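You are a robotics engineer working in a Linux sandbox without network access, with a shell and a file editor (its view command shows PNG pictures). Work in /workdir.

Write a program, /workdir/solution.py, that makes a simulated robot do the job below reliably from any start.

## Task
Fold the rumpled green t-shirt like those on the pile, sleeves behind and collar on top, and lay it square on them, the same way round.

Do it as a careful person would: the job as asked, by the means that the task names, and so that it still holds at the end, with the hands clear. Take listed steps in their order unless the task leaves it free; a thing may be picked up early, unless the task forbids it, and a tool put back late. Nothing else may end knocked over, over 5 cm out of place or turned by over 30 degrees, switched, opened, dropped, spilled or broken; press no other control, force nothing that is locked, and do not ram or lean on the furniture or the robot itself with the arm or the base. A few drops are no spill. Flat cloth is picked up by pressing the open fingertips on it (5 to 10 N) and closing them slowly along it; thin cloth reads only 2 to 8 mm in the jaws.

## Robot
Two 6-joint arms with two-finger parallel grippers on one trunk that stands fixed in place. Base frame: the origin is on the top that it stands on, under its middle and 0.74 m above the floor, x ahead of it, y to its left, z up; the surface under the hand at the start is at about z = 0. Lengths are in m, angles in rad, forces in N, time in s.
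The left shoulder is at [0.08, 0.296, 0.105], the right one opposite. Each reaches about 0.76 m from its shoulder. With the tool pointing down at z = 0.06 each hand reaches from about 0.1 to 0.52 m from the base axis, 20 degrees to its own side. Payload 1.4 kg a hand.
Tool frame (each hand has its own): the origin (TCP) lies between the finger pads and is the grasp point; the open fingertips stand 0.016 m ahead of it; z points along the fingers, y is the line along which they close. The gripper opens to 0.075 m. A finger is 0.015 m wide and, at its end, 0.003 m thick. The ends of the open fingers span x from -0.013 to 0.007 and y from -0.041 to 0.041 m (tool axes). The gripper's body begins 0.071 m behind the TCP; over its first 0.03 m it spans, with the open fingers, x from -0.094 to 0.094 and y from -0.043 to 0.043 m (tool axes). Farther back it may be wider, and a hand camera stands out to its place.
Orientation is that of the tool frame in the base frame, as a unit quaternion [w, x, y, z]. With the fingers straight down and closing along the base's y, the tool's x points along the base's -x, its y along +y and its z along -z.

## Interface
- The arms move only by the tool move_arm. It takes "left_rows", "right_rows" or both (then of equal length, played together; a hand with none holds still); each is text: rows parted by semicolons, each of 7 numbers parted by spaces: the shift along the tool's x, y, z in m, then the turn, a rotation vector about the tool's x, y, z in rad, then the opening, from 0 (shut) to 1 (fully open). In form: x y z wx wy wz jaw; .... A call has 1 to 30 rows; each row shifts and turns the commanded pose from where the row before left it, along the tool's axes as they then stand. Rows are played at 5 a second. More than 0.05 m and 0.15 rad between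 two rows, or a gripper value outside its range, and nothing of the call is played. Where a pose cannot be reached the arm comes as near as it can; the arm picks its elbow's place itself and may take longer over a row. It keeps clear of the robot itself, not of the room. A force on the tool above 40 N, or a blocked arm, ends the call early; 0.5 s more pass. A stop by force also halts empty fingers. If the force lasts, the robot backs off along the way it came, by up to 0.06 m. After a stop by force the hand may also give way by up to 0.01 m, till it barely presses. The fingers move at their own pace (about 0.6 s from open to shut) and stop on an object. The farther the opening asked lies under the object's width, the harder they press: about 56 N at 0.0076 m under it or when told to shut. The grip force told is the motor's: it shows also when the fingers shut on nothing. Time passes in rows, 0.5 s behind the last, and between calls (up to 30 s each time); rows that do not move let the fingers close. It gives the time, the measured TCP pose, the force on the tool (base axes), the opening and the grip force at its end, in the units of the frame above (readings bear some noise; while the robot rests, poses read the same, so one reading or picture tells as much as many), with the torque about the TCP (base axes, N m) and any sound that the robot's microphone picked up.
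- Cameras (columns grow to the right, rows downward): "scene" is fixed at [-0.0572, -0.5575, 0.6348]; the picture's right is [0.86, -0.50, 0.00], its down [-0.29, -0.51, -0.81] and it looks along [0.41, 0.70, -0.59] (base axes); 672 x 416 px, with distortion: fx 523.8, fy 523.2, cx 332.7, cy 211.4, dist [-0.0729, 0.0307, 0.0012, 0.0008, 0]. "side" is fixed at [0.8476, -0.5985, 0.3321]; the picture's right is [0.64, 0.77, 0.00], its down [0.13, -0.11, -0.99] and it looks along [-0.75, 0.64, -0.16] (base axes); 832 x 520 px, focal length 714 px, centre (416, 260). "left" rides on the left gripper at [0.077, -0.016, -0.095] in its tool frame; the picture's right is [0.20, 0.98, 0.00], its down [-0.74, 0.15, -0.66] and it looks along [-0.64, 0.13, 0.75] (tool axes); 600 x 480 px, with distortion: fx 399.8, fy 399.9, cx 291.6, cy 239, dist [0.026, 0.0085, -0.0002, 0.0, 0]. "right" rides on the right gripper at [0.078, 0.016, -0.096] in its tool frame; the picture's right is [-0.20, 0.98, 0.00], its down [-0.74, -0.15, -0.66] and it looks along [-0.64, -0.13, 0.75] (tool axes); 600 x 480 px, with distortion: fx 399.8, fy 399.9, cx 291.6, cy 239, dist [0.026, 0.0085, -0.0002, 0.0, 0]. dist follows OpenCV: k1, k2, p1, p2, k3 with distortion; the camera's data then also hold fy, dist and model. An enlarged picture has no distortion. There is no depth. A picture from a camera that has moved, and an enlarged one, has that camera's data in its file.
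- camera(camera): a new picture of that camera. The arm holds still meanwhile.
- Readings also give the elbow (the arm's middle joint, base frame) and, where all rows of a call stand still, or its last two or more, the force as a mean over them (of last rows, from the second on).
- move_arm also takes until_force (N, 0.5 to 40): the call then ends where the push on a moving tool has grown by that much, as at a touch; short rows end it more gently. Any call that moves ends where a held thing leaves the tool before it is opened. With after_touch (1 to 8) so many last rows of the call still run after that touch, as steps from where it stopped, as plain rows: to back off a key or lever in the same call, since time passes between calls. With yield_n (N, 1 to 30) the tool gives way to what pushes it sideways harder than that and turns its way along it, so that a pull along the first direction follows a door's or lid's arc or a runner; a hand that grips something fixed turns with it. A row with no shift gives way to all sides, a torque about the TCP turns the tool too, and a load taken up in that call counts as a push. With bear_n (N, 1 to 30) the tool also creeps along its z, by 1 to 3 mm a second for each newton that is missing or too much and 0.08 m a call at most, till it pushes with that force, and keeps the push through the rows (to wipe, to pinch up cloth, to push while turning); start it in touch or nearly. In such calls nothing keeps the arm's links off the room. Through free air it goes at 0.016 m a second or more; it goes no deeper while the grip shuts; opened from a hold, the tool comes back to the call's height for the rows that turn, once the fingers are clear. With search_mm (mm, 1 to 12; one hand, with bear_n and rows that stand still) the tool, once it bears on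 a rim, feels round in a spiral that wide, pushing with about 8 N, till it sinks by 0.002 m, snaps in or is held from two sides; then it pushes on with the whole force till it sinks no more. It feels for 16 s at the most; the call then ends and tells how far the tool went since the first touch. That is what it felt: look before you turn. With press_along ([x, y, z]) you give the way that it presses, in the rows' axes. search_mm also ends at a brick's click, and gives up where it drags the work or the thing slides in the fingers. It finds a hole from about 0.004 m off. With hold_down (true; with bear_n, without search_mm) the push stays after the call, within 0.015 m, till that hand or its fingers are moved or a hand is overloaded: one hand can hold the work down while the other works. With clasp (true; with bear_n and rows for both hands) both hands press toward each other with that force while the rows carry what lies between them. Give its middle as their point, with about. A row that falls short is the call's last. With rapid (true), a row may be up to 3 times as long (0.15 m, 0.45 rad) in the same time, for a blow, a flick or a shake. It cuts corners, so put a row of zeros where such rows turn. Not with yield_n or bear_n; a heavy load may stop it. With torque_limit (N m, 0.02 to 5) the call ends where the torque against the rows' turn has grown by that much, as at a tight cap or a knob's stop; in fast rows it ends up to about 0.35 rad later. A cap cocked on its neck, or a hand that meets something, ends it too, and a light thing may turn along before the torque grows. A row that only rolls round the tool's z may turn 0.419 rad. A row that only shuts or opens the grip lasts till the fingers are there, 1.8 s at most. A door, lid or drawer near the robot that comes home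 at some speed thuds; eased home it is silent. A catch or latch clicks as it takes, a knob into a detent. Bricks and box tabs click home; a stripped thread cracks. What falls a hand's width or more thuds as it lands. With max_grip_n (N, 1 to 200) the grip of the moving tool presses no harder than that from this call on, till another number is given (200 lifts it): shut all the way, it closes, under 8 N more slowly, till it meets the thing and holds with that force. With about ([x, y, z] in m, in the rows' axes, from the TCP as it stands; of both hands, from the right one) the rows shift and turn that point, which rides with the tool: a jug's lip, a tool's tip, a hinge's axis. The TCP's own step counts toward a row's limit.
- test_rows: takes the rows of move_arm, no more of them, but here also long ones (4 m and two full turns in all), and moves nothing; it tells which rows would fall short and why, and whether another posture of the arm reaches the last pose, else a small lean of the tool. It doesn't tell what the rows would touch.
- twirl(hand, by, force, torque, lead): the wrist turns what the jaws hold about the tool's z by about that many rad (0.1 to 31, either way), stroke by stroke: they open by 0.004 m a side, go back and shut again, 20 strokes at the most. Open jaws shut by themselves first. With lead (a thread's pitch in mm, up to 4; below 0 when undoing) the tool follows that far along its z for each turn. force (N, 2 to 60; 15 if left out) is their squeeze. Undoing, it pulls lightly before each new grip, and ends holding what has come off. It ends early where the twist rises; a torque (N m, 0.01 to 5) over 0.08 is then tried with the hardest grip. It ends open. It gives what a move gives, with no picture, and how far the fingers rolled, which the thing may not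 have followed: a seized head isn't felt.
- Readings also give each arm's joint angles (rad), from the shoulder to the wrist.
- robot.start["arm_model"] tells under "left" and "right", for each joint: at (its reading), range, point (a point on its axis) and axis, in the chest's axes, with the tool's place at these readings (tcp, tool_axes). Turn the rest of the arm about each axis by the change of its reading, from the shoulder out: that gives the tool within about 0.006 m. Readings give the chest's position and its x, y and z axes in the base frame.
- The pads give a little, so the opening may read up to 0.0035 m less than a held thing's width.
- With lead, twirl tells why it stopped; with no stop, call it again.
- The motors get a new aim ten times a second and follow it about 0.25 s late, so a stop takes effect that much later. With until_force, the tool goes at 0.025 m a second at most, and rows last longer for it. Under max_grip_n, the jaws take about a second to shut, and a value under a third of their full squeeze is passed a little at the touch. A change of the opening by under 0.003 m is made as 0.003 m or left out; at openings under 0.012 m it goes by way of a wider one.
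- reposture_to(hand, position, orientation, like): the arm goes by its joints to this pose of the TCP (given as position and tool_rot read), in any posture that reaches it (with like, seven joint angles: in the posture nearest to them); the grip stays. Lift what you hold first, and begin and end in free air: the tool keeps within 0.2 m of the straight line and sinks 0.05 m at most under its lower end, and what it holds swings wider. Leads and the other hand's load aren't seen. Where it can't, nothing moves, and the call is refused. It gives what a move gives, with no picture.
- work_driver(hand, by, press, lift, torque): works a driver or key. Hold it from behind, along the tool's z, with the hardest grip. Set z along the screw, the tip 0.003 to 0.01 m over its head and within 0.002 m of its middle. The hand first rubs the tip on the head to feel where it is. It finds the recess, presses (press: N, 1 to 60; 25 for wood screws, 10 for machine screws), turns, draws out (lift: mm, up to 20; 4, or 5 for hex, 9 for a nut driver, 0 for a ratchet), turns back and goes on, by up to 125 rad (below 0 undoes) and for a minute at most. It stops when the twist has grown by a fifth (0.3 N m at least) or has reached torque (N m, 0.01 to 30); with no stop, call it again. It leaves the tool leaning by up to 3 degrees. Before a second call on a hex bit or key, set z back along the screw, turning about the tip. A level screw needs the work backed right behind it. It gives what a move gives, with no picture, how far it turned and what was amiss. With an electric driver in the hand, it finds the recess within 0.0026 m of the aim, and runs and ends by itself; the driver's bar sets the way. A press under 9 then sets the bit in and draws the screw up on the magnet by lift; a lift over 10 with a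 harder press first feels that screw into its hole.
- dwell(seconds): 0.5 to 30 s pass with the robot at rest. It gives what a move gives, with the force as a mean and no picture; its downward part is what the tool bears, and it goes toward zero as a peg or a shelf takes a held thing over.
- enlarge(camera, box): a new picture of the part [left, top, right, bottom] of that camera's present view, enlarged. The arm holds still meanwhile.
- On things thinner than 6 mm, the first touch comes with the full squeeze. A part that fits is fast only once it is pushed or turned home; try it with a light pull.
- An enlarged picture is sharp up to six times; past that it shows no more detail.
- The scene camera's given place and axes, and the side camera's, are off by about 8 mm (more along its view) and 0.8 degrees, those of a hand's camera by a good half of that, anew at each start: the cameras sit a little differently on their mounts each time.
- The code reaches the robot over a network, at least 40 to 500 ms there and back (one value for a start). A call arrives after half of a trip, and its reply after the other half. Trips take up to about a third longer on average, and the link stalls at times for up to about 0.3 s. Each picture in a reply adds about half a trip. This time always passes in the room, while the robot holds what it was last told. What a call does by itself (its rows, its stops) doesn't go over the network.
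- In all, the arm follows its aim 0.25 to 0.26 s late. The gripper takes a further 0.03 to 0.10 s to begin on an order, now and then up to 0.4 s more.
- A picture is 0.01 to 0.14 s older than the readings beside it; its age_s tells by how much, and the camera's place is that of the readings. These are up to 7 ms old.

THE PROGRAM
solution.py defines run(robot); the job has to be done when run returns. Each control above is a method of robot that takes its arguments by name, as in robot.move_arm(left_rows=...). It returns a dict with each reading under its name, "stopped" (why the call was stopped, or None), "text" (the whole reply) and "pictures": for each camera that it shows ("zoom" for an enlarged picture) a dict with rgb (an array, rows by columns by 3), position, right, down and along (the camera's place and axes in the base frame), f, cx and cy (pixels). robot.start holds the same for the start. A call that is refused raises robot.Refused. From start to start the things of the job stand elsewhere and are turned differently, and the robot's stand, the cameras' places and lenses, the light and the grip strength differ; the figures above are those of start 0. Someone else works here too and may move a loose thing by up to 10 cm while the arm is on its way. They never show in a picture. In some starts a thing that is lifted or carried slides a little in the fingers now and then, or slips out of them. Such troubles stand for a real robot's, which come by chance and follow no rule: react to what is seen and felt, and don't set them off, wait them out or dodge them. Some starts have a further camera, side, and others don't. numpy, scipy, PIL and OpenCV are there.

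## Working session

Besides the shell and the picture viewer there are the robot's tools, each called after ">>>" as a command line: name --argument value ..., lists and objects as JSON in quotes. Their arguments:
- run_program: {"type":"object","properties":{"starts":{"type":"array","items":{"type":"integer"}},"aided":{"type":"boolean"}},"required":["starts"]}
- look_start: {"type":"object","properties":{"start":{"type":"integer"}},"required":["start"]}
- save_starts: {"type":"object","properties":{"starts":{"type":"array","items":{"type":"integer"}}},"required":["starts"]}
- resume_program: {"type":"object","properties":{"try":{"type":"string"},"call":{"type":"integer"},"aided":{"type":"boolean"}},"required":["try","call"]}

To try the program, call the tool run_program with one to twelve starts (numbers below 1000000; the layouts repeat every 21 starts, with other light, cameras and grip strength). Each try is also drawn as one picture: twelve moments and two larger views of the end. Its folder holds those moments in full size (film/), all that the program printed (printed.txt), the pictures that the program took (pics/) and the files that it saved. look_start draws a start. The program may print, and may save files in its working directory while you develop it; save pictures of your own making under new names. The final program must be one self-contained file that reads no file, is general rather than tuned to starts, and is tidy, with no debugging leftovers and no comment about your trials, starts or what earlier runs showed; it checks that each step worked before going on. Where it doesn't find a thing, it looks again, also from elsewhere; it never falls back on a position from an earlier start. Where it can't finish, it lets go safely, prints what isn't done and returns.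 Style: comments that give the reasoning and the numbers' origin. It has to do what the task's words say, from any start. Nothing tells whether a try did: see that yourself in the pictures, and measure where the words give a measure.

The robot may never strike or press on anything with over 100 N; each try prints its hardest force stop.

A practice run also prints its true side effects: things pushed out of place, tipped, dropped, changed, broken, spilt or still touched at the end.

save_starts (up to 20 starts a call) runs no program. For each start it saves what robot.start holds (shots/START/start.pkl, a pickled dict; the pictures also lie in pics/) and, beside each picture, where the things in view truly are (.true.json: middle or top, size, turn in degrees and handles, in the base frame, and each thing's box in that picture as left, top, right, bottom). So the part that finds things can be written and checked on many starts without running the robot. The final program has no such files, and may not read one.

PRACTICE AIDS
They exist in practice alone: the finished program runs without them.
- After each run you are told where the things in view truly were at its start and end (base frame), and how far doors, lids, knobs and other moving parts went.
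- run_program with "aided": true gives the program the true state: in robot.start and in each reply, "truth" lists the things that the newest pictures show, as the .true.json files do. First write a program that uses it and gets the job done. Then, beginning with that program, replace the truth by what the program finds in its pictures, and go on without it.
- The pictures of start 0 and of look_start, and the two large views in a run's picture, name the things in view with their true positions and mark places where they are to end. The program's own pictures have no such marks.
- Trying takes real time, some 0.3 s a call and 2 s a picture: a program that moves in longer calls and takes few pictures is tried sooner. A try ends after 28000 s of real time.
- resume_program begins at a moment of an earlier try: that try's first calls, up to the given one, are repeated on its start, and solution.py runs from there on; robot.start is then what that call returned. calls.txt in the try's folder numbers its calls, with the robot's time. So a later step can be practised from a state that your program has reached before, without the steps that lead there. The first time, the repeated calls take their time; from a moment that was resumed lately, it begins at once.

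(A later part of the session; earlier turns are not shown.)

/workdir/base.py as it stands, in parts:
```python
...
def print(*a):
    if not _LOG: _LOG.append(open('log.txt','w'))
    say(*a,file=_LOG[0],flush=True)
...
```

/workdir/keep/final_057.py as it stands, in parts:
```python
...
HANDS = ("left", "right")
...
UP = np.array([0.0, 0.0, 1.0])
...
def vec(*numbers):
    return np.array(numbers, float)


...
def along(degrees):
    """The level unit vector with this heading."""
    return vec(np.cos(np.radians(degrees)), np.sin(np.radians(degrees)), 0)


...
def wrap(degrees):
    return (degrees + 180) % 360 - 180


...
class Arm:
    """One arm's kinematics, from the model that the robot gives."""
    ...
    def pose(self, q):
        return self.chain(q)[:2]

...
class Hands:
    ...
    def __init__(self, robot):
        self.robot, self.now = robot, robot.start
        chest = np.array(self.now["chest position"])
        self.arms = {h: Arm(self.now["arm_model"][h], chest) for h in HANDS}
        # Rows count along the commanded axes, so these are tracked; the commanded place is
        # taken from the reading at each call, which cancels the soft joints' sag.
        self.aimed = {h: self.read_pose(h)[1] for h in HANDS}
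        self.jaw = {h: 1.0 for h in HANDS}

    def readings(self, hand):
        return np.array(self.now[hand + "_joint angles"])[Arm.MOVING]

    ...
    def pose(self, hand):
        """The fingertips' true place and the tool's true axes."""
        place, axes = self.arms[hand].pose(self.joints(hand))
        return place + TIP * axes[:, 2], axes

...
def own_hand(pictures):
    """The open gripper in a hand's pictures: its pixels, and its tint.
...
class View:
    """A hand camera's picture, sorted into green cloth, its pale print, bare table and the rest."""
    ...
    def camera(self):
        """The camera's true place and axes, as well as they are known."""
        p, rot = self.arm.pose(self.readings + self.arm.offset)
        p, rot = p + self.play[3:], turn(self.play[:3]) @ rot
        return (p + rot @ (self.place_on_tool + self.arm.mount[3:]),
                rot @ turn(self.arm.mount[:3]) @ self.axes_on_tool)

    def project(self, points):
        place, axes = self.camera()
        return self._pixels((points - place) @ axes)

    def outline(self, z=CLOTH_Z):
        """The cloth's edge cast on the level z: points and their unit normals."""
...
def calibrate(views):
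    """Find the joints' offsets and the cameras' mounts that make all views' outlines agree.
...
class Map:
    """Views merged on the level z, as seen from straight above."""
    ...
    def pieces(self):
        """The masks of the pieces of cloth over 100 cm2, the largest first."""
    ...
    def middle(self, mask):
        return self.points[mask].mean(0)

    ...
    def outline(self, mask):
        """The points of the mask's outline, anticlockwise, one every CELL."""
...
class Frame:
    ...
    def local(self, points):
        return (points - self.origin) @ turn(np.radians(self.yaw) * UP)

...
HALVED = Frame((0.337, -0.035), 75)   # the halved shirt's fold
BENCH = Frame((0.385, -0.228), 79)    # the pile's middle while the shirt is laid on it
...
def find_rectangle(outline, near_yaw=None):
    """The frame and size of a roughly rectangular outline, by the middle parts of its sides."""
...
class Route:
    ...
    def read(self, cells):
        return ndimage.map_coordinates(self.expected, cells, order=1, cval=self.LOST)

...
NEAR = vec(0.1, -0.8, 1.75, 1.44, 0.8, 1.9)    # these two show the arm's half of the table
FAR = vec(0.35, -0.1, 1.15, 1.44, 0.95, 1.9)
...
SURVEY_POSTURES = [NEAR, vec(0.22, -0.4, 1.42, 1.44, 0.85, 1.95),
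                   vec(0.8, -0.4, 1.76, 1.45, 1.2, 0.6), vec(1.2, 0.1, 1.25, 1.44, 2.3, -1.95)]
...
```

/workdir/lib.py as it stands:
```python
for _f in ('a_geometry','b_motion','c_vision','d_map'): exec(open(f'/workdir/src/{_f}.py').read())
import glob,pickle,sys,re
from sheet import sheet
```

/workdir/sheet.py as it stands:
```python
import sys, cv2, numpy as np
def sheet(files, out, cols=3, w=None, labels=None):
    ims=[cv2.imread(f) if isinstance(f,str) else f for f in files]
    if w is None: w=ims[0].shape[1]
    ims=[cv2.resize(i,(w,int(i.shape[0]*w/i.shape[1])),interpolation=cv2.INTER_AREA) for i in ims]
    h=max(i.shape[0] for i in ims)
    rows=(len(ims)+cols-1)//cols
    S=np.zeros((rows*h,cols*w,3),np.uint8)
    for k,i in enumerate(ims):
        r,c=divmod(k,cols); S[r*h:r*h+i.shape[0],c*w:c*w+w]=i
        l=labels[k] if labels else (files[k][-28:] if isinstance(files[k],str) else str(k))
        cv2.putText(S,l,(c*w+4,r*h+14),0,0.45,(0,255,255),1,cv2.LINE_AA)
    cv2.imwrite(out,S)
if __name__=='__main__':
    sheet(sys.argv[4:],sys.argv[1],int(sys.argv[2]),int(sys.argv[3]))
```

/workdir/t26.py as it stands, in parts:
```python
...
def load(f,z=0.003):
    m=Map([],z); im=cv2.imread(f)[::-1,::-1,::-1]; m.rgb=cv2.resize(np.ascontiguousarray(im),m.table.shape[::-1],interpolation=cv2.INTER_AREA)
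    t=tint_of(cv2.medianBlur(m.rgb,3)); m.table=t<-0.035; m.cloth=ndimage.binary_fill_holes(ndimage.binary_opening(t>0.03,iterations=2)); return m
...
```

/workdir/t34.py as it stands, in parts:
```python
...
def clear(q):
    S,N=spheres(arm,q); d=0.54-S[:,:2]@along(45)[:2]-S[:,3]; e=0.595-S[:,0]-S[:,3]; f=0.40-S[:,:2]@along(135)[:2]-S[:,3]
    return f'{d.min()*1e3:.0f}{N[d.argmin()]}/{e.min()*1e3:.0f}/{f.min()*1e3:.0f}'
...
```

```bash
cd /workdir && sed -n 1000,1320p solution.py
```

```text
        if any(scene.differs(Map([hands.view(h)]), grips[h][0]) for h in HANDS):
            raise Trouble("the shirt has been moved")
        empty, spare = grips, spare or grips
        for force, enough in ((8, thickness), (10, thickness), (10, LEAST_HELD)):
            hands.set_jaws(empty, opening)
            # On its way down a leaning hand creeps forward, by 0.005 m at a lean of 25 degrees.
            above = {h: (point - 0.012 * axes[:, 2] * [1, 1, 0] + 0.018 * UP, axes)
                     for h, (point, axes) in empty.items()}
            hands.move(above)
            hands.settle(above)
            for h, (point, _) in empty.items():
                hands.press(h, point[2], force)
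            # Under a set force the jaws shut slowly, which gathers the cloth, and hold evenly.
            hands.set_jaws(empty, 0)
            hands.stand(empty, max_grip_n=25)
            hands.set_jaws([h for h in empty if hands.gap(h) < enough], opening)
            # Pressing has left the command below the table; this takes it back before the lift.
            hands.rise(empty, 0.035)
            empty = {h: spare[h] for h in empty if hands.jaw[h] > 0 or hands.gap(h) < enough}
            if not empty:
                return grips
            grips = {**grips, **empty}
        raise Trouble("the fingers did not get hold of the cloth")

    def carry(self, *waypoints, pace):
        self.hands.move(*waypoints, pace=pace)
        if min(self.hands.gap(h) for h in HANDS) < LEAST_HELD:
            raise Trouble("the cloth slipped out of the fingers")

    def release(self, then):
        """Open a little, draw the fingers out along their length, and go on to the poses `then`."""
        hands = self.hands
        hands.set_jaws(HANDS, 0.022)
        hands.stand(HANDS)
        poses = {h: hands.pose(h) for h in HANDS}
        hands.move({h: (tip - 0.04 * axes[:, 2], axes) for h, (tip, axes) in poses.items()},
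                   then, pace=0.025)

    def spread(self, scene):
        """Hang the shirt by its shoulders, so that it falls smooth, and lay it out, hem first."""
        shoulders = find_shoulders(scene)
        facing = heading(shoulders["left"] - shoulders["right"]) - 90
        yaws, grips = {}, {}
        for h, arm in self.arms.items():
            # The hands are turned 45 degrees to each other's side, which keeps their bodies apart.
            # Far out they have to face along their arms, and close in they turn the camera aside.
            out = shoulders[h] - arm.foot
            usual = np.clip(facing - SIDE[h] * 45, -90, 33 if h == "left" else 120)
            for aside in (0, 15, -15, 30, -30, 45, -45, 60):
                yaws[h] = heading(out) if np.linalg.norm(out) > 0.5 else usual + aside
                grips[h] = arm.level(shoulders[h], yaws[h], 15)
                if not arm.cramped(*grips[h]):
                    break
        self.pinch(scene, grips, *NARROW)

        def held(middle, z, yaw, left_most, left_tilt=0):
            """The hands turn with the shirt, as far as their wrists and cameras let them."""
            poses = {}
            for h, most, tilt in (("left", left_most, left_tilt), ("right", 120, 0)):
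                tip = Frame(middle, yaw)(0, GRIP_T[h], z)
                axes = tool(np.clip(yaws[h] + yaw - facing, -90, most))
                axes = tilted(axes, 15, heading(tip - self.arms[h].foot))
                poses[h] = tip, tilted(axes, tilt, yaw)
            return poses

        # Up to where the hem hangs free, and round to the start of the lay. The left camera
        # clears the robot's mast there at a yaw of -58 degrees, and its own arm elsewhere at 33.
        middle = (shoulders["left"] + shoulders["right"] + vec(0.66, 0, 0)) / 4
        spin = FLAT.yaw - facing
        self.carry(raised(grips, 0.08), held(middle, 0.28, facing, 33),
                   held((0.35, -0.03), 0.45, facing + 0.15 * spin, -58), pace=0.045)
        self.carry(held((0.32, -0.13), 0.44, facing + 0.66 * spin, -58),
                   held(FLAT(LAY_PATH[0][0]), 0.425, FLAT.yaw, -58), pace=0.03)
        self.hands.stand(HANDS, 10)   # two swings of the hem, which has to land quietly
        self.carry(*[held(FLAT(s), z, FLAT.yaw, most, tilt) for s, z, most, tilt in LAY_PATH],
                   pace=0.035)
        self.release(held(FLAT(GRIP_S - 0.01), 0.12, FLAT.yaw, 33))

    def halve(self, scene):
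        """Lift the shirt across its middle and lay it so that the hem's half trails underneath."""
        lay = Lay(scene)
        t = HALF_WIDTH - 0.028   # both fingers have to be on the cloth
        # The jaws close along the shirt, so that what they gather runs along the fold.
        yaw = {"left": -108, "right": -78}
        grips = {h: arm.level(lay.frame(lay.chest[0] - HALF_FOLD, SIDE[h] * t),
                              lay.frame.yaw + yaw[h], 24) for h, arm in self.arms.items()}
        self.pinch(scene, grips, *MEDIUM)

        def held(s, z, tilt):   # 3 mm wider each side, for a taut and straight fold
            return {h: (HALVED(s, SIDE[h] * (t + 0.003), z),
                        tilted(tool(HALVED.yaw + yaw[h], 16), tilt, HALVED.yaw)) for h in HANDS}

        self.carry(*[held(*point) for point in HALF_PATH[:2]], pace=0.03)
        self.carry(*[held(*point) for point in HALF_PATH[2:]], pace=0.022)
        self.release(held(0.04, 0.12, 15))

    def fold_sides(self, scene):
        """Lift the halved shirt along its left fold line and lay it on the pile in a Z.

        Both sides with their sleeves come to lie underneath, and the collar on top.
        """
        lay, pile = Lay(scene), self.pile
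        yaw = {"left": -180, "right": 14}   # the cameras point away from each other
        centre = {"left": lay.neck, "right": lay.chest[1]}   # the shirt's middle line at each hand

        def grip(h, s, lean):
            return self.arms[h].level(lay.frame(s, centre[h] + SIDE_FOLD, CLOTH_Z),
                                      lay.frame.yaw + yaw[h], lean)

        # One hand is just inside the cross fold. The other has to catch the hidden hem too, which
        # ends 0.15 to 0.2 m from there. The spare grips lie farther in, and the nearer the hands
        # are, the more they lean, so that their bodies stay 0.03 m apart.
        grips = {"left": grip("left", 0.168, 22), "right": grip("right", 0.025, 22)}
        spare = {"left": grip("left", 0.15, 30), "right": grip("right", 0.035, 22)}
        grips = self.pinch(scene, grips, *WIDE, spare)
        at = {h: lay.frame.local(grips[h][0])[0] for h in HANDS}
        lean = np.interp(at["left"] - at["right"], [0.115, 0.143], [29, 22])

        def held(frame, t, z, tilt):
            return {h: (frame(at[h] - lay.length / 2 + SIDE[h] * 0.002, t, PILE_TOP + z),
                        tilted(tool(frame.yaw + yaw[h], lean), tilt, frame.yaw - 90))
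                    for h in HANDS}

        middle = Frame(lay.frame(lay.length / 2), lay.frame.yaw)
        # Bent twice, the cross fold grows toward its end; the pushes home nudge it to the right.
        pile = Frame(pile(0.004, 0.002), pile.yaw)
        self.carry(held(middle, 0.04, 0.12, 20), held(middle, 0, 0.345, 50),
                   held(pile, *SIDE_PATH[0]), pace=0.03)
        self.hands.stand(HANDS, 10)   # the sleeve swings out
        self.carry(*[held(pile, *point) for point in SIDE_PATH[1:3]], pace=0.02)
        self.carry(*[held(pile, *point) for point in SIDE_PATH[3:]], pace=0.018)
        self.release(held(pile, 0.09, 0.15, 22))

    def pat(self):
        """Pat the folds down with the open fingers, line by line, the springy edges twice."""
        way, lines = [], (-0.065, 0.065, 0, -0.075, -0.045, 0.075, 0.045)
        for t, s in product(lines, (-0.06, -0.025, 0.045)):   # the cross fold's end is the thicker
            way += [{"right": self.arms["right"].level(self.pile(s, t, PILE_TOP + z),
                                                       self.pile.yaw - 90, 10)}
                    for z in (0.07, 0.008, 0.008, 0.07)]   # twelve layers are 0.012 m thick
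        self.hands.set_jaws(["right"], FULL_GAP)
        self.hands.swing({"left": PARK})
        self.hands.swing_to(raised(way[0], 0.05))
        self.hands.move(*way, pace=0.03)
        self.hands.rise(["right"], 0.06)

    # ------------------------------------------------------------ moving the pile

    def slide(self, goal):
        """Slide the bare pile, with the right hand's open fingertips pressing on its middle."""
        hands, pile, foot = self.hands, self.pile, self.arms["right"].foot
        way, spin = goal.origin - pile.origin, wrap(goal.yaw - pile.yaw)
        out = heading(pile.origin + goal.origin - 2 * foot)
        if np.linalg.norm(way) > 0.06:
            stops = [way + 0.025 * along(heading(way))]   # the dragging arm trails by this much
        else:
            # Two fingertips turn the pile only while it slides, a degree in 5 mm, and a little
            # less than the hand turns. So on the spot it is rubbed to and fro.
            spin = 1.2 * spin + np.clip(2 * spin, -8, 8)
            stroke = np.clip(0.0025 * abs(spin), 0.04, 0.08)
            stops = [way - stroke * along(out), way + 0.012 * along(out)]
        nearest = min(np.linalg.norm(pile.origin - foot), np.linalg.norm(goal.origin - foot))
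        axes = tool(out - spin / 2, np.interp(nearest, [0.27, 0.36], [0, 18]))
        top = {"right": (pile(0, 0, PILE_TOP), axes)}
        hands.swing_to(raised(top, 0.09))
        hands.move(raised(top, 0.02))
        hands.settle(raised(top, 0.02))
        tip = hands.press("right", PILE_TOP, 8)
        turns = np.radians(spin) * np.arange(1, len(stops) + 1) / len(stops)
        self.pile = goal
        hands.move(*[{"right": (tip + stop, turn(angle * UP) @ axes)}
                     for stop, angle in zip(stops, turns)], pace=0.016, **hands.bearing("right", 8))
        hands.rise(["right"], 0.09)

    def push(self, push):
        """Push the loaded pile from the side, since pressing on top would rumple the shirt."""
        hands, start = self.hands, (self.pile.place, self.pile.yaw)
        way = [{"right": (vec(tip.real, tip.imag, 0), tool(yaw, push.lean))}
               for tip, yaw in push.way(*start, 0.025)]
        hands.swing_to(raised(way[0], 0.14))
        hands.move(raised(way[0], 0.025))
        # The fingertips have to stay low enough to meet the pile's lower piece, which is 0.021 m
        # thick. So their height is taken from a touch on the table, and set anew at each step.
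        table = hands.press("right", 0, 4)[2]
        hands.rise(["right"], 0.015)
        place, yaw = push.moved(*start, push.length)
        self.pile = Frame((place.real, place.imag), yaw)
        for pose in way[1:]:
            hands.move(raised(pose, table + push.clearance), pace=0.014)
        tip, axes = hands.pose("right")
        clear = {"right": (tip - 0.03 * along(yaw + push.facing) + 0.015 * UP, axes)}
        hands.move(clear, raised(clear, 0.11))

    # ------------------------------------------------------------ the whole job

    def let_go(self):
        """Lower what the hands may hold, open them and draw them back."""
        hands = self.hands
        holding = [h for h in HANDS if hands.jaw[h] == 0 and hands.gap(h) > LEAST_HELD]
        hands.set_jaws(set(HANDS) - set(holding), FULL_GAP)
        lowered = {h: (np.minimum(hands.pose(h)[0], vec(1, 1, 0.1)), hands.pose(h)[1])
                   for h in holding}
        for _ in range(2):   # the report of a lost hold may end the first go early
            with suppress(Trouble):
                hands.stand(HANDS)
                if lowered:
                    hands.move(lowered)
                break
        hands.set_jaws(HANDS, FULL_GAP)
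        hands.stand(HANDS)
        low = [h for h in HANDS if hands.pose(h)[0][2] < 0.15]
        if low:
            hands.rise(low, 0.1)
        hands.swing({h: PARK for h in HANDS})

    def attempt(self, step, *arguments):
        """Whether the step went through; if not, the hands are free again."""
        try:
            step(*arguments)
            return True
        except Trouble as trouble:
            print("A step has to be done again:", trouble)
            self.let_go()
            return False

    def lay_flat(self, scene):
        """Spread the shirt until a fresh look finds it flat; later goes may be less perfect."""
        for allowed in (1, 1.2, 1.5, 2):
            self.attempt(self.spread, scene)
            scene = self.look()
            if flat_fault(scene) < allowed:
                return scene
        raise Trouble("it will not lie smooth")

    def lay_halved(self, scene):
        """Halve the shirt; if a fresh look finds fault with that, spread it and begin again."""
        flat = False
        for allowed in (1, 1.2, 2):
            if not flat:
                scene = self.lay_flat(scene)
            self.attempt(self.halve, scene)
            scene = self.look()
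            if half_fault(scene) < allowed:
                return scene
            flat = flat_fault(scene) < 1
        raise Trouble("it will not lie neatly halved")

    def fetch_pile(self, guesses, fold):
        """Bring the pile within the left hand's reach, for the lay takes both hands."""
        self.find_pile(guesses, fold)
        self.home = self.home or self.pile
        for _ in range(4):
            if self.pile.near(BENCH, 0.015, 8):
                return
            self.attempt(self.slide, BENCH)
            self.find_pile([self.pile.origin], fold)
        if not self.pile.near(BENCH, 0.03, 12):
            raise Trouble("the pile did not slide to where both hands reach it")

    def fold(self):
        """Spread the shirt, halve it, and fold its sides under while laying it on the pile."""
        scene = self.survey()
        guesses = [scene.middle(piece) for piece in scene.pieces()[1:]]
        scene = self.lay_halved(scene)
        for _ in range(3):
            self.fetch_pile(guesses, Lay(scene).frame)
            if self.attempt(self.fold_sides, scene):
                break
            scene, guesses = self.look(), [self.pile.origin]
            if half_fault(scene) > 2:
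                raise Trouble("it came undone on its way to the pile")
        else:
            raise Trouble("it could not be laid on the pile")
        self.pat()
        self.check_stack()

    def check_stack(self):
        """See that the shirt lies face up and the right way round, within the pile's edges."""
        pile = self.pile
        scene, piece = self.find_stack()
        s, t, _ = pile.local(scene.outline(piece)).T
        printed = pile.local(scene.print_on(piece))
        # 0.025 m are allowed, and the raised top looks up to 0.01 m larger than it is.
        if np.abs(s).max() > PILE_LENGTH / 2 + 0.035 or np.abs(t).max() > PILE_WIDTH / 2 + 0.035:
            raise Trouble("it overhangs the pile")
        if len(printed) < LEAST_PRINT or printed[:, 0].mean() > 0:
            raise Trouble("its print does not show where the pile's did")

    def return_pile(self):
        """Push the pile back to where it stood, with a look after each push."""
        if self.home is None:
            return
        route = Route(self.arms["right"], self.home, self.pile)
        for _ in range(10):
            push = route.next_push(self.pile)
            if push is None:
                break
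            self.attempt(self.push, push)
            self.find_stack()
        if not self.pile.near(self.home, 0.04, 24):
            raise Trouble("no push brings it nearer")


def run(robot):
    job = Job(robot)
    for step, undone in ((job.fold, "the shirt is not folded neatly on the pile"),
                         (job.let_go, "the hands are not clear"),
                         (job.return_pile, "the pile is not back in its place"),
                         (job.let_go, "the hands are not clear")):
        try:
            step()
        except Exception as trouble:   # whatever went wrong, the rest still has to be tidied up
            print(f"Not done: {undone}: {trouble}")
```

```bash
cd /workdir && cat stacks.py; cat off.py; cat runs/058_start3020/pics/$(ls runs/058_start3020/pics | grep json | tail -1); echo; ls runs/058_start3020/pics | grep png | tr '\n' ' '; echo; sed -n 338,370p solution.py; head -c 600 runs/058_start3019/calls.txt
```

```text
"""stacks.py RUN [index] : top views of the stack"""
from lib import *
ims=[];lab=[]
for r in sorted([r for x in sys.argv[1].split(',') for r in glob.glob(f'runs/{x}*')],key=lambda r:(r[5:8],int(re.findall(r'start(\d+)',r)[0]))):
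    f=sorted(glob.glob(f'{r}/m_*_stack.jpg'))
    if not f: continue
    im=cv2.imread(f[int(sys.argv[2]) if len(sys.argv)>2 else 0]); I=im.astype(int)
    y=(I[...,2]-I[...,0]>70)&(I[...,1]>180)&(I[...,1]>I[...,2]-15); rr,c=np.nonzero(y)
    ims.append(cv2.getRectSubPix(im,(300,300),((c.min()+c.max())/2,(rr.min()+rr.max())/2))); lab.append(r[5:])
sheet(ims,'v/a.png',int(sys.argv[3]) if len(sys.argv)>3 else 5,330,lab)
"""offline rebuild of a dev run's views"""
import pickle,glob,json,re,ast,os,sys,numpy as np,cv2
G={}; exec(open('/workdir/solution.py').read(),G); globals().update({k:v for k,v in G.items() if not k.startswith('__')})
G['log']=G['say']=lambda *a:None
def runs(a): return sorted([r for x in a.split(',') for r in glob.glob(f'/workdir/runs/{x}*')],key=lambda r:(r[14:17],int(re.findall(r'start(\d+)',r)[0])))
class Run:
    def __init__(s,r):
        s.r=r; s.name=r.split('/')[-1]; D=pickle.load(open(sorted(glob.glob(r+'/state_*.pkl'))[0],'rb')); s.arms={}
        for h in HANDS: a=s.arms[h]=Arm.__new__(Arm); a.__dict__.update(D['arms'][h])
        s.read=pickle.load(open(r+'/readings.pkl','rb')); s.log=open(r+'/log.txt').read(); s.ns=sorted(s.read)
        s.files=dict(zip(s.ns,[f for f in sorted(glob.glob(r+'/pics/*.json')) if re.search(r'_(left|right)\.json',f) and '/000_' not in f]))
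    def view(s,n):
        f=s.files[n]; p=json.load(open(f)); p['rgb']=cv2.imread(f[:-4]+'png')[...,::-1].copy(); h,q=s.read[n]; assert h in f
        return View(s.arms[h],q,p)
    def marks(s,tag): return sorted(int(f.split('/m_')[1][:3]) for f in glob.glob(f'{s.r}/m_*_{tag}.jpg'))
    def before(s,n,k): return [s.view(m) for m in [m for m in s.ns if m<=n][-k:]]
    def after(s,n,k): return [s.view(m) for m in [m for m in s.ns if m>n][:k]]
    def truth(s,tag):
        return [dict(c=np.array(ast.literal_eval(m[0]))/1e3,own=np.array(ast.literal_eval(m[1]))/1e3,neck=np.array(ast.literal_eval(m[2]))/1e3) for m in re.findall(rf'    {tag} c (\[.*?\]\]) own (\[.*?\]\]) neck (\[.*?\])',s.log)]
{"position": [0.214, -0.5109, 0.3821], "right": [-0.421, -0.8965, 0.1376], "down": [-0.8408, 0.4426, 0.3116], "along": [-0.3403, 0.0156, -0.9402], "f": 399.8, "cx": 291.6, "cy": 239.0, "fy": 399.9, "dist": [0.026, 0.0085, -0.0002, 0.0, 0], "model": "radial", "age_s": 0.012}
000_left.png 000_right.png 000_scene.png 000_side.png 005_left.png 007_left.png 009_left.png 012_left.png 014_left.png 017_left.png 019_left.png 023_right.png 025_right.png 028_right.png 031_right.png 033_right.png 036_right.png 038_right.png 043_left.png 044_right.png 068_right.png 070_right.png 072_left.png 075_left.png 077_left.png 078_right.png 098_right.png 100_right.png 102_left.png 104_left.png 107_right.png 109_right.png 111_right.png 113_right.png 125_right.png 127_right.png 139_right.png 141_right.png 144_left.png 145_right.png 181_right.png 183_right.png 208_right.png 210_right.png 234_right.png 236_right.png 253_right.png 255_right.png 


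class View:
    """A hand camera's picture, sorted into green cloth, its pale print, bare table and the rest."""

    def __init__(self, arm, readings, picture):
        self.arm, self.readings = arm, readings
        self.lens = np.array([[picture["f"], 0, picture["cx"]],
                              [0, picture.get("fy", picture["f"]), picture["cy"]], [0, 0, 1]])
        self.dist = np.array(picture.get("dist", np.zeros(5)), float)
        self.play = np.zeros(6)   # this posture's own turn and shift, from the joints' slack
        p, rot = arm.pose(readings)
        axes = np.array([picture["right"], picture["down"], picture["along"]]).T
        self.axes_on_tool = rot.T @ Rotation.from_matrix(axes).as_matrix()
        self.place_on_tool = rot.T @ (np.array(picture["position"]) - p)

        red = picture["rgb"][..., 0]
        glare = red > 248   # overexposed, the table and the print turn white; the green never does
        tint = np.where(glare, 0, tint_of(picture["rgb"]) - arm.cast)
        clearance = ndimage.distance_transform_edt(~arm.in_picture)
        self.clear = clearance > 4
        green = ndimage.binary_opening((tint > GREEN) & self.clear, iterations=2)
        self.cloth = ndimage.binary_fill_holes(green)   # the print belongs to the cloth
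        # A pixel a third on the white print has a tint under 0.08; so have creases, but are dark.
        self.pale = (tint < 0.08) & (red > 1.4 * np.median(red[green] if green.any() else red))
        bare = ndimage.binary_opening(((tint < PINK) | glare) & self.clear) & ~self.cloth
        self.table = ndimage.binary_propagation(bare & ~glare, mask=bare)

        edge = self.cloth & ~ndimage.binary_erosion(self.cloth, border_value=1)
        edge &= (ndimage.distance_transform_edt(~self.table) < 4.5) & (clearance > 8)
        rows, cols = (a[::4] for a in np.nonzero(edge))
        blur = cv2.GaussianBlur(self.cloth.astype(np.float32), (0, 0), 3)
        inward = np.stack([g[rows, cols] for g in np.gradient(blur)[::-1]], 1)
1 1.8 s move_arm
2 4.3 s move_arm
3 7.5 s move_arm
4 8.2 s camera
5 10.1 s move_arm
6 10.7 s camera
7 14.8 s move_arm
8 15.3 s camera
9 21.3 s move_arm
10 21.9 s camera
11 25.9 s move_arm
12 26.4 s camera
13 29.9 s move_arm
14 30.5 s camera
15 34.2 s move_arm
16 34.8 s camera
17 39.9 s move_arm
18 43.4 s move_arm
19 44.0 s camera
20 46.0 s move_arm
21 46.5 s camera
22 50.5 s move_arm
23 51.1 s camera
24 57.1 s move_arm
25 57.7 s camera
26 61.8 s move_arm
27 62.3 s camera
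28 65.9 s move_arm
29 66.4 s camera
30 70.2 s move_arm
31 70.7 s camera
32 75.9 s move_arm
33 82.3 s move_arm
34 82.9 s came
```

>>> save_starts --starts '[3003,3004,3005,3006,3007,3008,3009,3010,3011,3012,3013,3014]'

```text
shots/3003: start.pkl, pics/000_scene.true.json, pics/000_right.true.json, pics/000_left.true.json, pics/000_side.true.json
shots/3004: start.pkl, pics/000_scene.true.json, pics/000_right.true.json, pics/000_left.true.json, pics/000_side.true.json
shots/3005: start.pkl, pics/000_scene.true.json, pics/000_right.true.json, pics/000_left.true.json, pics/000_side.true.json
shots/3006: start.pkl, pics/000_scene.true.json, pics/000_right.true.json, pics/000_left.true.json, pics/000_side.true.json
shots/3007: start.pkl, pics/000_scene.true.json, pics/000_right.true.json, pics/000_left.true.json, pics/000_side.true.json
shots/3008: start.pkl, pics/000_scene.true.json, pics/000_right.true.json, pics/000_left.true.json, pics/000_side.true.json
shots/3009: start.pkl, pics/000_scene.true.json, pics/000_right.true.json, pics/000_left.true.json, pics/000_side.true.json
shots/3010: start.pkl, pics/000_scene.true.json, pics/000_right.true.json, pics/000_left.true.json, pics/000_side.true.json
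shots/3011: start.pkl, pics/000_scene.true.json, pics/000_right.true.json, pics/000_left.true.json, pics/000_side.true.json
shots/3012: start.pkl, pics/000_scene.true.json, pics/000_right.true.json, pics/000_left.true.json, pics/000_side.true.json
shots/3013: start.pkl, pics/000_scene.true.json, pics/000_right.true.json, pics/000_left.true.json, pics/000_side.true.json
shots/3014: start.pkl, pics/000_scene.true.json, pics/000_right.true.json, pics/000_left.true.json, pics/000_side.true.json
```

>>> save_starts --starts '[3015,3016,3017,3018,3019,3020,3021,3022,3023,4107,5218,6329]'

```text
shots/3015: start.pkl, pics/000_scene.true.json, pics/000_right.true.json, pics/000_left.true.json, pics/000_side.true.json
shots/3016: start.pkl, pics/000_scene.true.json, pics/000_right.true.json, pics/000_left.true.json, pics/000_side.true.json
shots/3017: start.pkl, pics/000_scene.true.json, pics/000_right.true.json, pics/000_left.true.json, pics/000_side.true.json
shots/3018: start.pkl, pics/000_scene.true.json, pics/000_right.true.json, pics/000_left.true.json, pics/000_side.true.json
shots/3019: start.pkl, pics/000_scene.true.json, pics/000_right.true.json, pics/000_left.true.json, pics/000_side.true.json
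shots/3020: start.pkl, pics/000_scene.true.json, pics/000_right.true.json, pics/000_left.true.json, pics/000_side.true.json
shots/3021: start.pkl, pics/000_scene.true.json, pics/000_right.true.json, pics/000_left.true.json, pics/000_side.true.json
shots/3022: start.pkl, pics/000_scene.true.json, pics/000_right.true.json, pics/000_left.true.json, pics/000_side.true.json
shots/3023: start.pkl, pics/000_scene.true.json, pics/000_right.true.json, pics/000_left.true.json, pics/000_side.true.json
shots/4107: start.pkl, pics/000_scene.true.json, pics/000_right.true.json, pics/000_left.true.json, pics/000_side.true.json
shots/5218: start.pkl, pics/000_scene.true.json, pics/000_right.true.json, pics/000_left.true.json, pics/000_side.true.json
shots/6329: start.pkl, pics/000_scene.true.json, pics/000_right.true.json, pics/000_left.true.json, pics/000_side.true.json
```

```bash
cd /workdir && cat > fin.py <<'E'
"""fin.py RUNS: measure the stacks of final-build runs from their pictures (needs save_starts of those starts)"""
import pickle,glob,json,re,os,sys,numpy as np,cv2
from scipy.optimize import least_squares
from multiprocessing import Pool
from sheet import sheet
G={}; exec(open('/workdir/keep/final_057.py').read(),G); globals().update({k:v for k,v in G.items() if not k.startswith('__')})
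def runs(a): return sorted([r for x in a.split(',') for r in glob.glob(f'/workdir/runs/{x}*')],key=lambda r:(r[14:17],int(re.findall(r'start(\d+)',r)[0])))
class Run:
    def __init__(s,r):
        s.r=r; s.name=r.split('/')[-1]; n=re.findall(r'start(\d+)',r)[0]
        S=pickle.load(open(f'/workdir/shots/{n}/start.pkl','rb')); chest=np.array(S['chest position'])
        s.arms={h:Arm(S['arm_model'][h],chest) for h in HANDS}; s.mount={}
        for h in HANDS:
            p,R=s.arms[h].pose(np.array(S[h+'_joint angles'])[Arm.MOVING]); c=S['pictures'][h]
            s.mount[h]=(R.T@(np.array(c['position'])-p),R.T@np.array([c['right'],c['down'],c['along']]).T)
        s.files=[f for f in sorted(glob.glob(r+'/pics/*.json')) if re.search(r'_(left|right)\.json',f) and '/000_' not in f]
        s.hand=[re.search(r'_(left|right)\.json',f)[1] for f in s.files]
        shots=[s.shot(k) for k in range(14)]
        for h in HANDS: a=s.arms[h]; a.in_picture,a.cast=own_hand([p for k,(q,p) in enumerate(shots) if s.hand[k]==h])
        s.survey=[View(s.arms[s.hand[k]],*shots[k]) for k in range(14)]; s.conf=calibrate(s.survey)
    def shot(s,k):
        f=s.files[k]; p=json.load(open(f)); p['rgb']=cv2.imread(f[:-4]+'png')[...,::-1].copy(); h=s.hand[k]; a=s.arms[h]
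        A=np.array([p['right'],p['down'],p['along']]).T; mp,mR=s.mount[h]
        def res(q):
            t,R=a.pose(q); return np.r_[t+R@mp-p['position'],0.1*(R@mR-A).ravel()]
        best=None
        for g in [FAR,NEAR]+SURVEY_POSTURES[2:]+[vec(0,0,1.6,1.3,1.57,r) for r in (0,-1.5,1.5)]:
            lo,hi=a.low-0.15,a.high+0.15; lo[2]=0.3
            o=least_squares(res,np.clip(g,lo+.01,hi-.01),bounds=(lo,hi))
            if best is None or o.cost<best.cost: best=o
            if o.cost<1e-7: break
        assert best.cost<1e-5,(f,best.cost)
        return best.x,p
    def view(s,k):
        q,p=s.shot(k); v=View(s.arms[s.hand[k]],q,p); v.rgb=p['rgb']; return v
def piece(views,z,pt,cut=None):
    sc=Map(views,z)
    if cut is not None: sc.cloth&=cut(sc.points)
    m=min(sc.pieces(),key=lambda m:np.linalg.norm(sc.middle(m)[:2]-pt[:2]))
    return sc,ndimage.binary_fill_holes(ndimage.binary_closing(m,iterations=10))
def ortho(views,fr,z,n=330,half=0.165):
    u=np.linspace(half,-half,n); S,T=np.meshgrid(u,u,indexing='ij'); P=fr.origin+S[...,None]*along(fr.yaw)+T[...,None]*along(fr.yaw+90)+z*UP
    out=np.zeros((n,n,3),np.uint8)
    for v in views:
        px=v.project(P).astype(np.float32); im=cv2.remap(v.rgb,px,None,cv2.INTER_LINEAR); ok=cv2.remap(v.clear.astype(np.float32),px,None,cv2.INTER_LINEAR)>.9
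        out[ok]=im[ok]
    return out[...,::-1].copy()
def draw(im,pts,col,n=330,half=0.165):
    cv2.polylines(im,[np.int32(np.c_[(half-pts[:,1]),(half-pts[:,0])]/(2*half)*(n-1))],True,col,1,cv2.LINE_AA)
def one(r):
    R=Run(r); k=max(i for i,h in enumerate(R.hand) if h=='left')
    bare=[R.view(k-2),R.view(k-1)]; st=[R.view(k+2),R.view(k+3)]; end=[R.view(len(R.files)-2),R.view(len(R.files)-1)]
    sc,m=piece(bare,0.038,BENCH.origin,lambda P:HALVED.local(P)[...,0]<-0.045); o=sc.outline(m); fr,L,W=find_rectangle(o,BENCH.yaw); ob=fr.local(o)
    Z=0.053
    sc,m=piece(st,Z,fr.origin); o=sc.outline(m); f2,L2,W2=find_rectangle(o,fr.yaw); os_=fr.local(o)
    a=ortho(st,fr,Z); draw(a,ob,(0,255,255)); draw(a,os_,(255,0,0))
    pt=end[0].camera()[0]; sc,m=piece(end,Z,pt); oe=sc.outline(m); f3,L3,W3=find_rectangle(oe,46 if pt[1]>-0.36 and pt[0]>.4 else 0)
    b=ortho(end,f3,Z); oe=f3.local(oe); draw(b,ob,(0,255,255))
    e=lambda o:np.array([o[:,0].max(),-o[:,0].min(),o[:,1].max(),-o[:,1].min()])
    mm=lambda x:' '.join(f'{v*1e3:+4.0f}' for v in x)
    c=fr.local(f2.origin)
    return a,b,R.name,f"{R.name} pile {L*1e3:.0f}x{W*1e3:.0f} | laid: size {mm([L2-L,W2-W])} centre {mm(c[:2])} turn {wrap(f2.yaw-fr.yaw):+.0f} farthest(front back left right) {mm(e(os_)-e(ob))} | end: size {mm([L3-L,W3-W])} box {mm([np.ptp(oe[:,0])-np.ptp(ob[:,0]),np.ptp(oe[:,1])-np.ptp(ob[:,1])])}"
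if __name__=='__main__':
    out=Pool(4).map(one,runs(sys.argv[1]))
    for o in out: print(o[3])
    sheet([o[0] for o in out],'v/a.png',6,330,[o[2] for o in out]); sheet([o[1] for o in out],'v/b.png',6,330,[o[2] for o in out])
E
nproc; time OMP_NUM_THREADS=1 python fin.py 057,058
```

```text
2
057_start3003 pile 209x177 | laid: size  +14  +13 centre   -5   +5 turn -4 farthest(front back left right)   +8  +18  +11   +1 | end: size  +15  +11 box  +19   +7
057_start3004 pile 209x174 | laid: size   +9   +5 centre   -7   +4 turn -4 farthest(front back left right)   +2  +17   +5   -2 | end: size  +10   +2 box  +12   +0
057_start3005 pile 207x172 | laid: size  +13   +9 centre   +0   +3 turn -4 farthest(front back left right)   +9  +11   +7   +6 | end: size  +17   +9 box  +24   +9
057_start3006 pile 209x173 | laid: size  +13  +19 centre   +1   -5 turn +1 farthest(front back left right)  +12   +8   +2  +13 | end: size  +16  +18 box  +23  +16
057_start3007 pile 210x175 | laid: size   +4   +8 centre   -0   +0 turn +1 farthest(front back left right)   +5   +3   +4   +3 | end: size   +3   +5 box   +6   +3
057_start3008 pile 209x173 | laid: size  +12  +11 centre   -3   +0 turn -2 farthest(front back left right)   +6  +13   +4   +7 | end: size  +11  +10 box  +16  +12
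057_start3009 pile 208x173 | laid: size  +16   +8 centre   -7   +6 turn -3 farthest(front back left right)   +6  +26   +9   -4 | end: size  +17   +4 box  +26   +6
057_start3010 pile 210x175 | laid: size  +15   +4 centre   +1   -1 turn -1 farthest(front back left right)  +12   +8   -1   +4 | end: size  +15   +4 box  +20   +4
057_start3011 pile 208x172 | laid: size   +8  +29 centre   -3   +5 turn -2 farthest(front back left right)   +4  +13  +19  +12 | end: size  +10  +28 box  +14  +29
057_start3012 pile 208x173 | laid: size  +10  +11 centre   -1   +3 turn -3 farthest(front back left right)   +7  +14   +6   +1 | end: size  +12  +10 box  +22   +9
057_start3013 pile 208x173 | laid: size  +12  +20 centre   +2   +6 turn -4 farthest(front back left right)  +10  +14  +16   +5 | end: size  +15  +18 box  +27  +14
057_start3014 pile 210x176 | laid: size   +6   +3 centre   -7   +6 turn -2 farthest(front back left right)   -3  +14   +6   -4 | end: size   +8   -5 box  +12   -3
058_start3015 pile 208x178 | laid: size  +11  +16 centre   -4   +3 turn -2 farthest(front back left right)   +6  +17   +8   +4 | end: size  +13  +15 box  +21  +13
058_start3016 pile 210x177 | laid: size   +7   +8 centre   -4   +1 turn -2 farthest(front back left right)   +1  +13   +2   +3 | end: size  +12   +6 box  +15   +2
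058_start3017 pile 210x175 | laid: size  +15   +7 centre   -3   +7 turn +2 farthest(front back left right)  +10  +11   +9   -4 | end: size  +16   +1 box  +19   +1
058_start3018 pile 208x174 | laid: size  +12  +22 centre   -9   +5 turn -2 farthest(front back left right)   +0  +25  +15   +4 | end: size  +13  +19 box  +19  +18
058_start3019 pile 208x175 | laid: size  +17   +2 centre   +0   +4 turn -2 farthest(front back left right)  +12  +11   +2   -2 | end: size  +18   +0 box  +26   +1
058_start3020 pile 208x173 | laid: size  +11   +9 centre   +2   +8 turn -4 farthest(front back left right)  +10  +15  +12   -3 | end: size  +12   +9 box  +22   +7
058_start3021 pile 209x175 | laid: size  +18   +6 centre   +3   +7 turn -2 farthest(front back left right)  +14   +7   +7   -5 | end: size  +20   -0 box  +22   -5
058_start3022 pile 210x174 | laid: size   +3   +6 centre   +1   +1 turn -5 farthest(front back left right)   +5   +4   +6   +6 | end: size   +9   +9 box  +13  +11
058_start3023 pile 208x174 | laid: size  +16  +10 centre   -2   +4 turn -1 farthest(front back left right)   +9  +12   +8   +3 | end: size  +16   +6 box  +21   +5
058_start4107 pile 209x175 | laid: size  +14   +6 centre   -2   +5 turn -1 farthest(front back left right)   +7  +10   +6   -2 | end: size  +14   +1 box  +16   +3
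058_start5218 pile 208x173 | laid: size  +13  +12 centre   -4   +9 turn -2 farthest(front back left right)   +8  +14  +14   -4 | end: size  +16   +9 box  +22  +10
058_start6329 pile 209x174 | laid: size   +6  +13 centre   -5   +3 turn -2 farthest(front back left right)   +2  +10   +8   +5 | end: size   +8   +9 box  +10   +9
real	0m46.057s
user	1m24.123s
sys	0m2.461s
```

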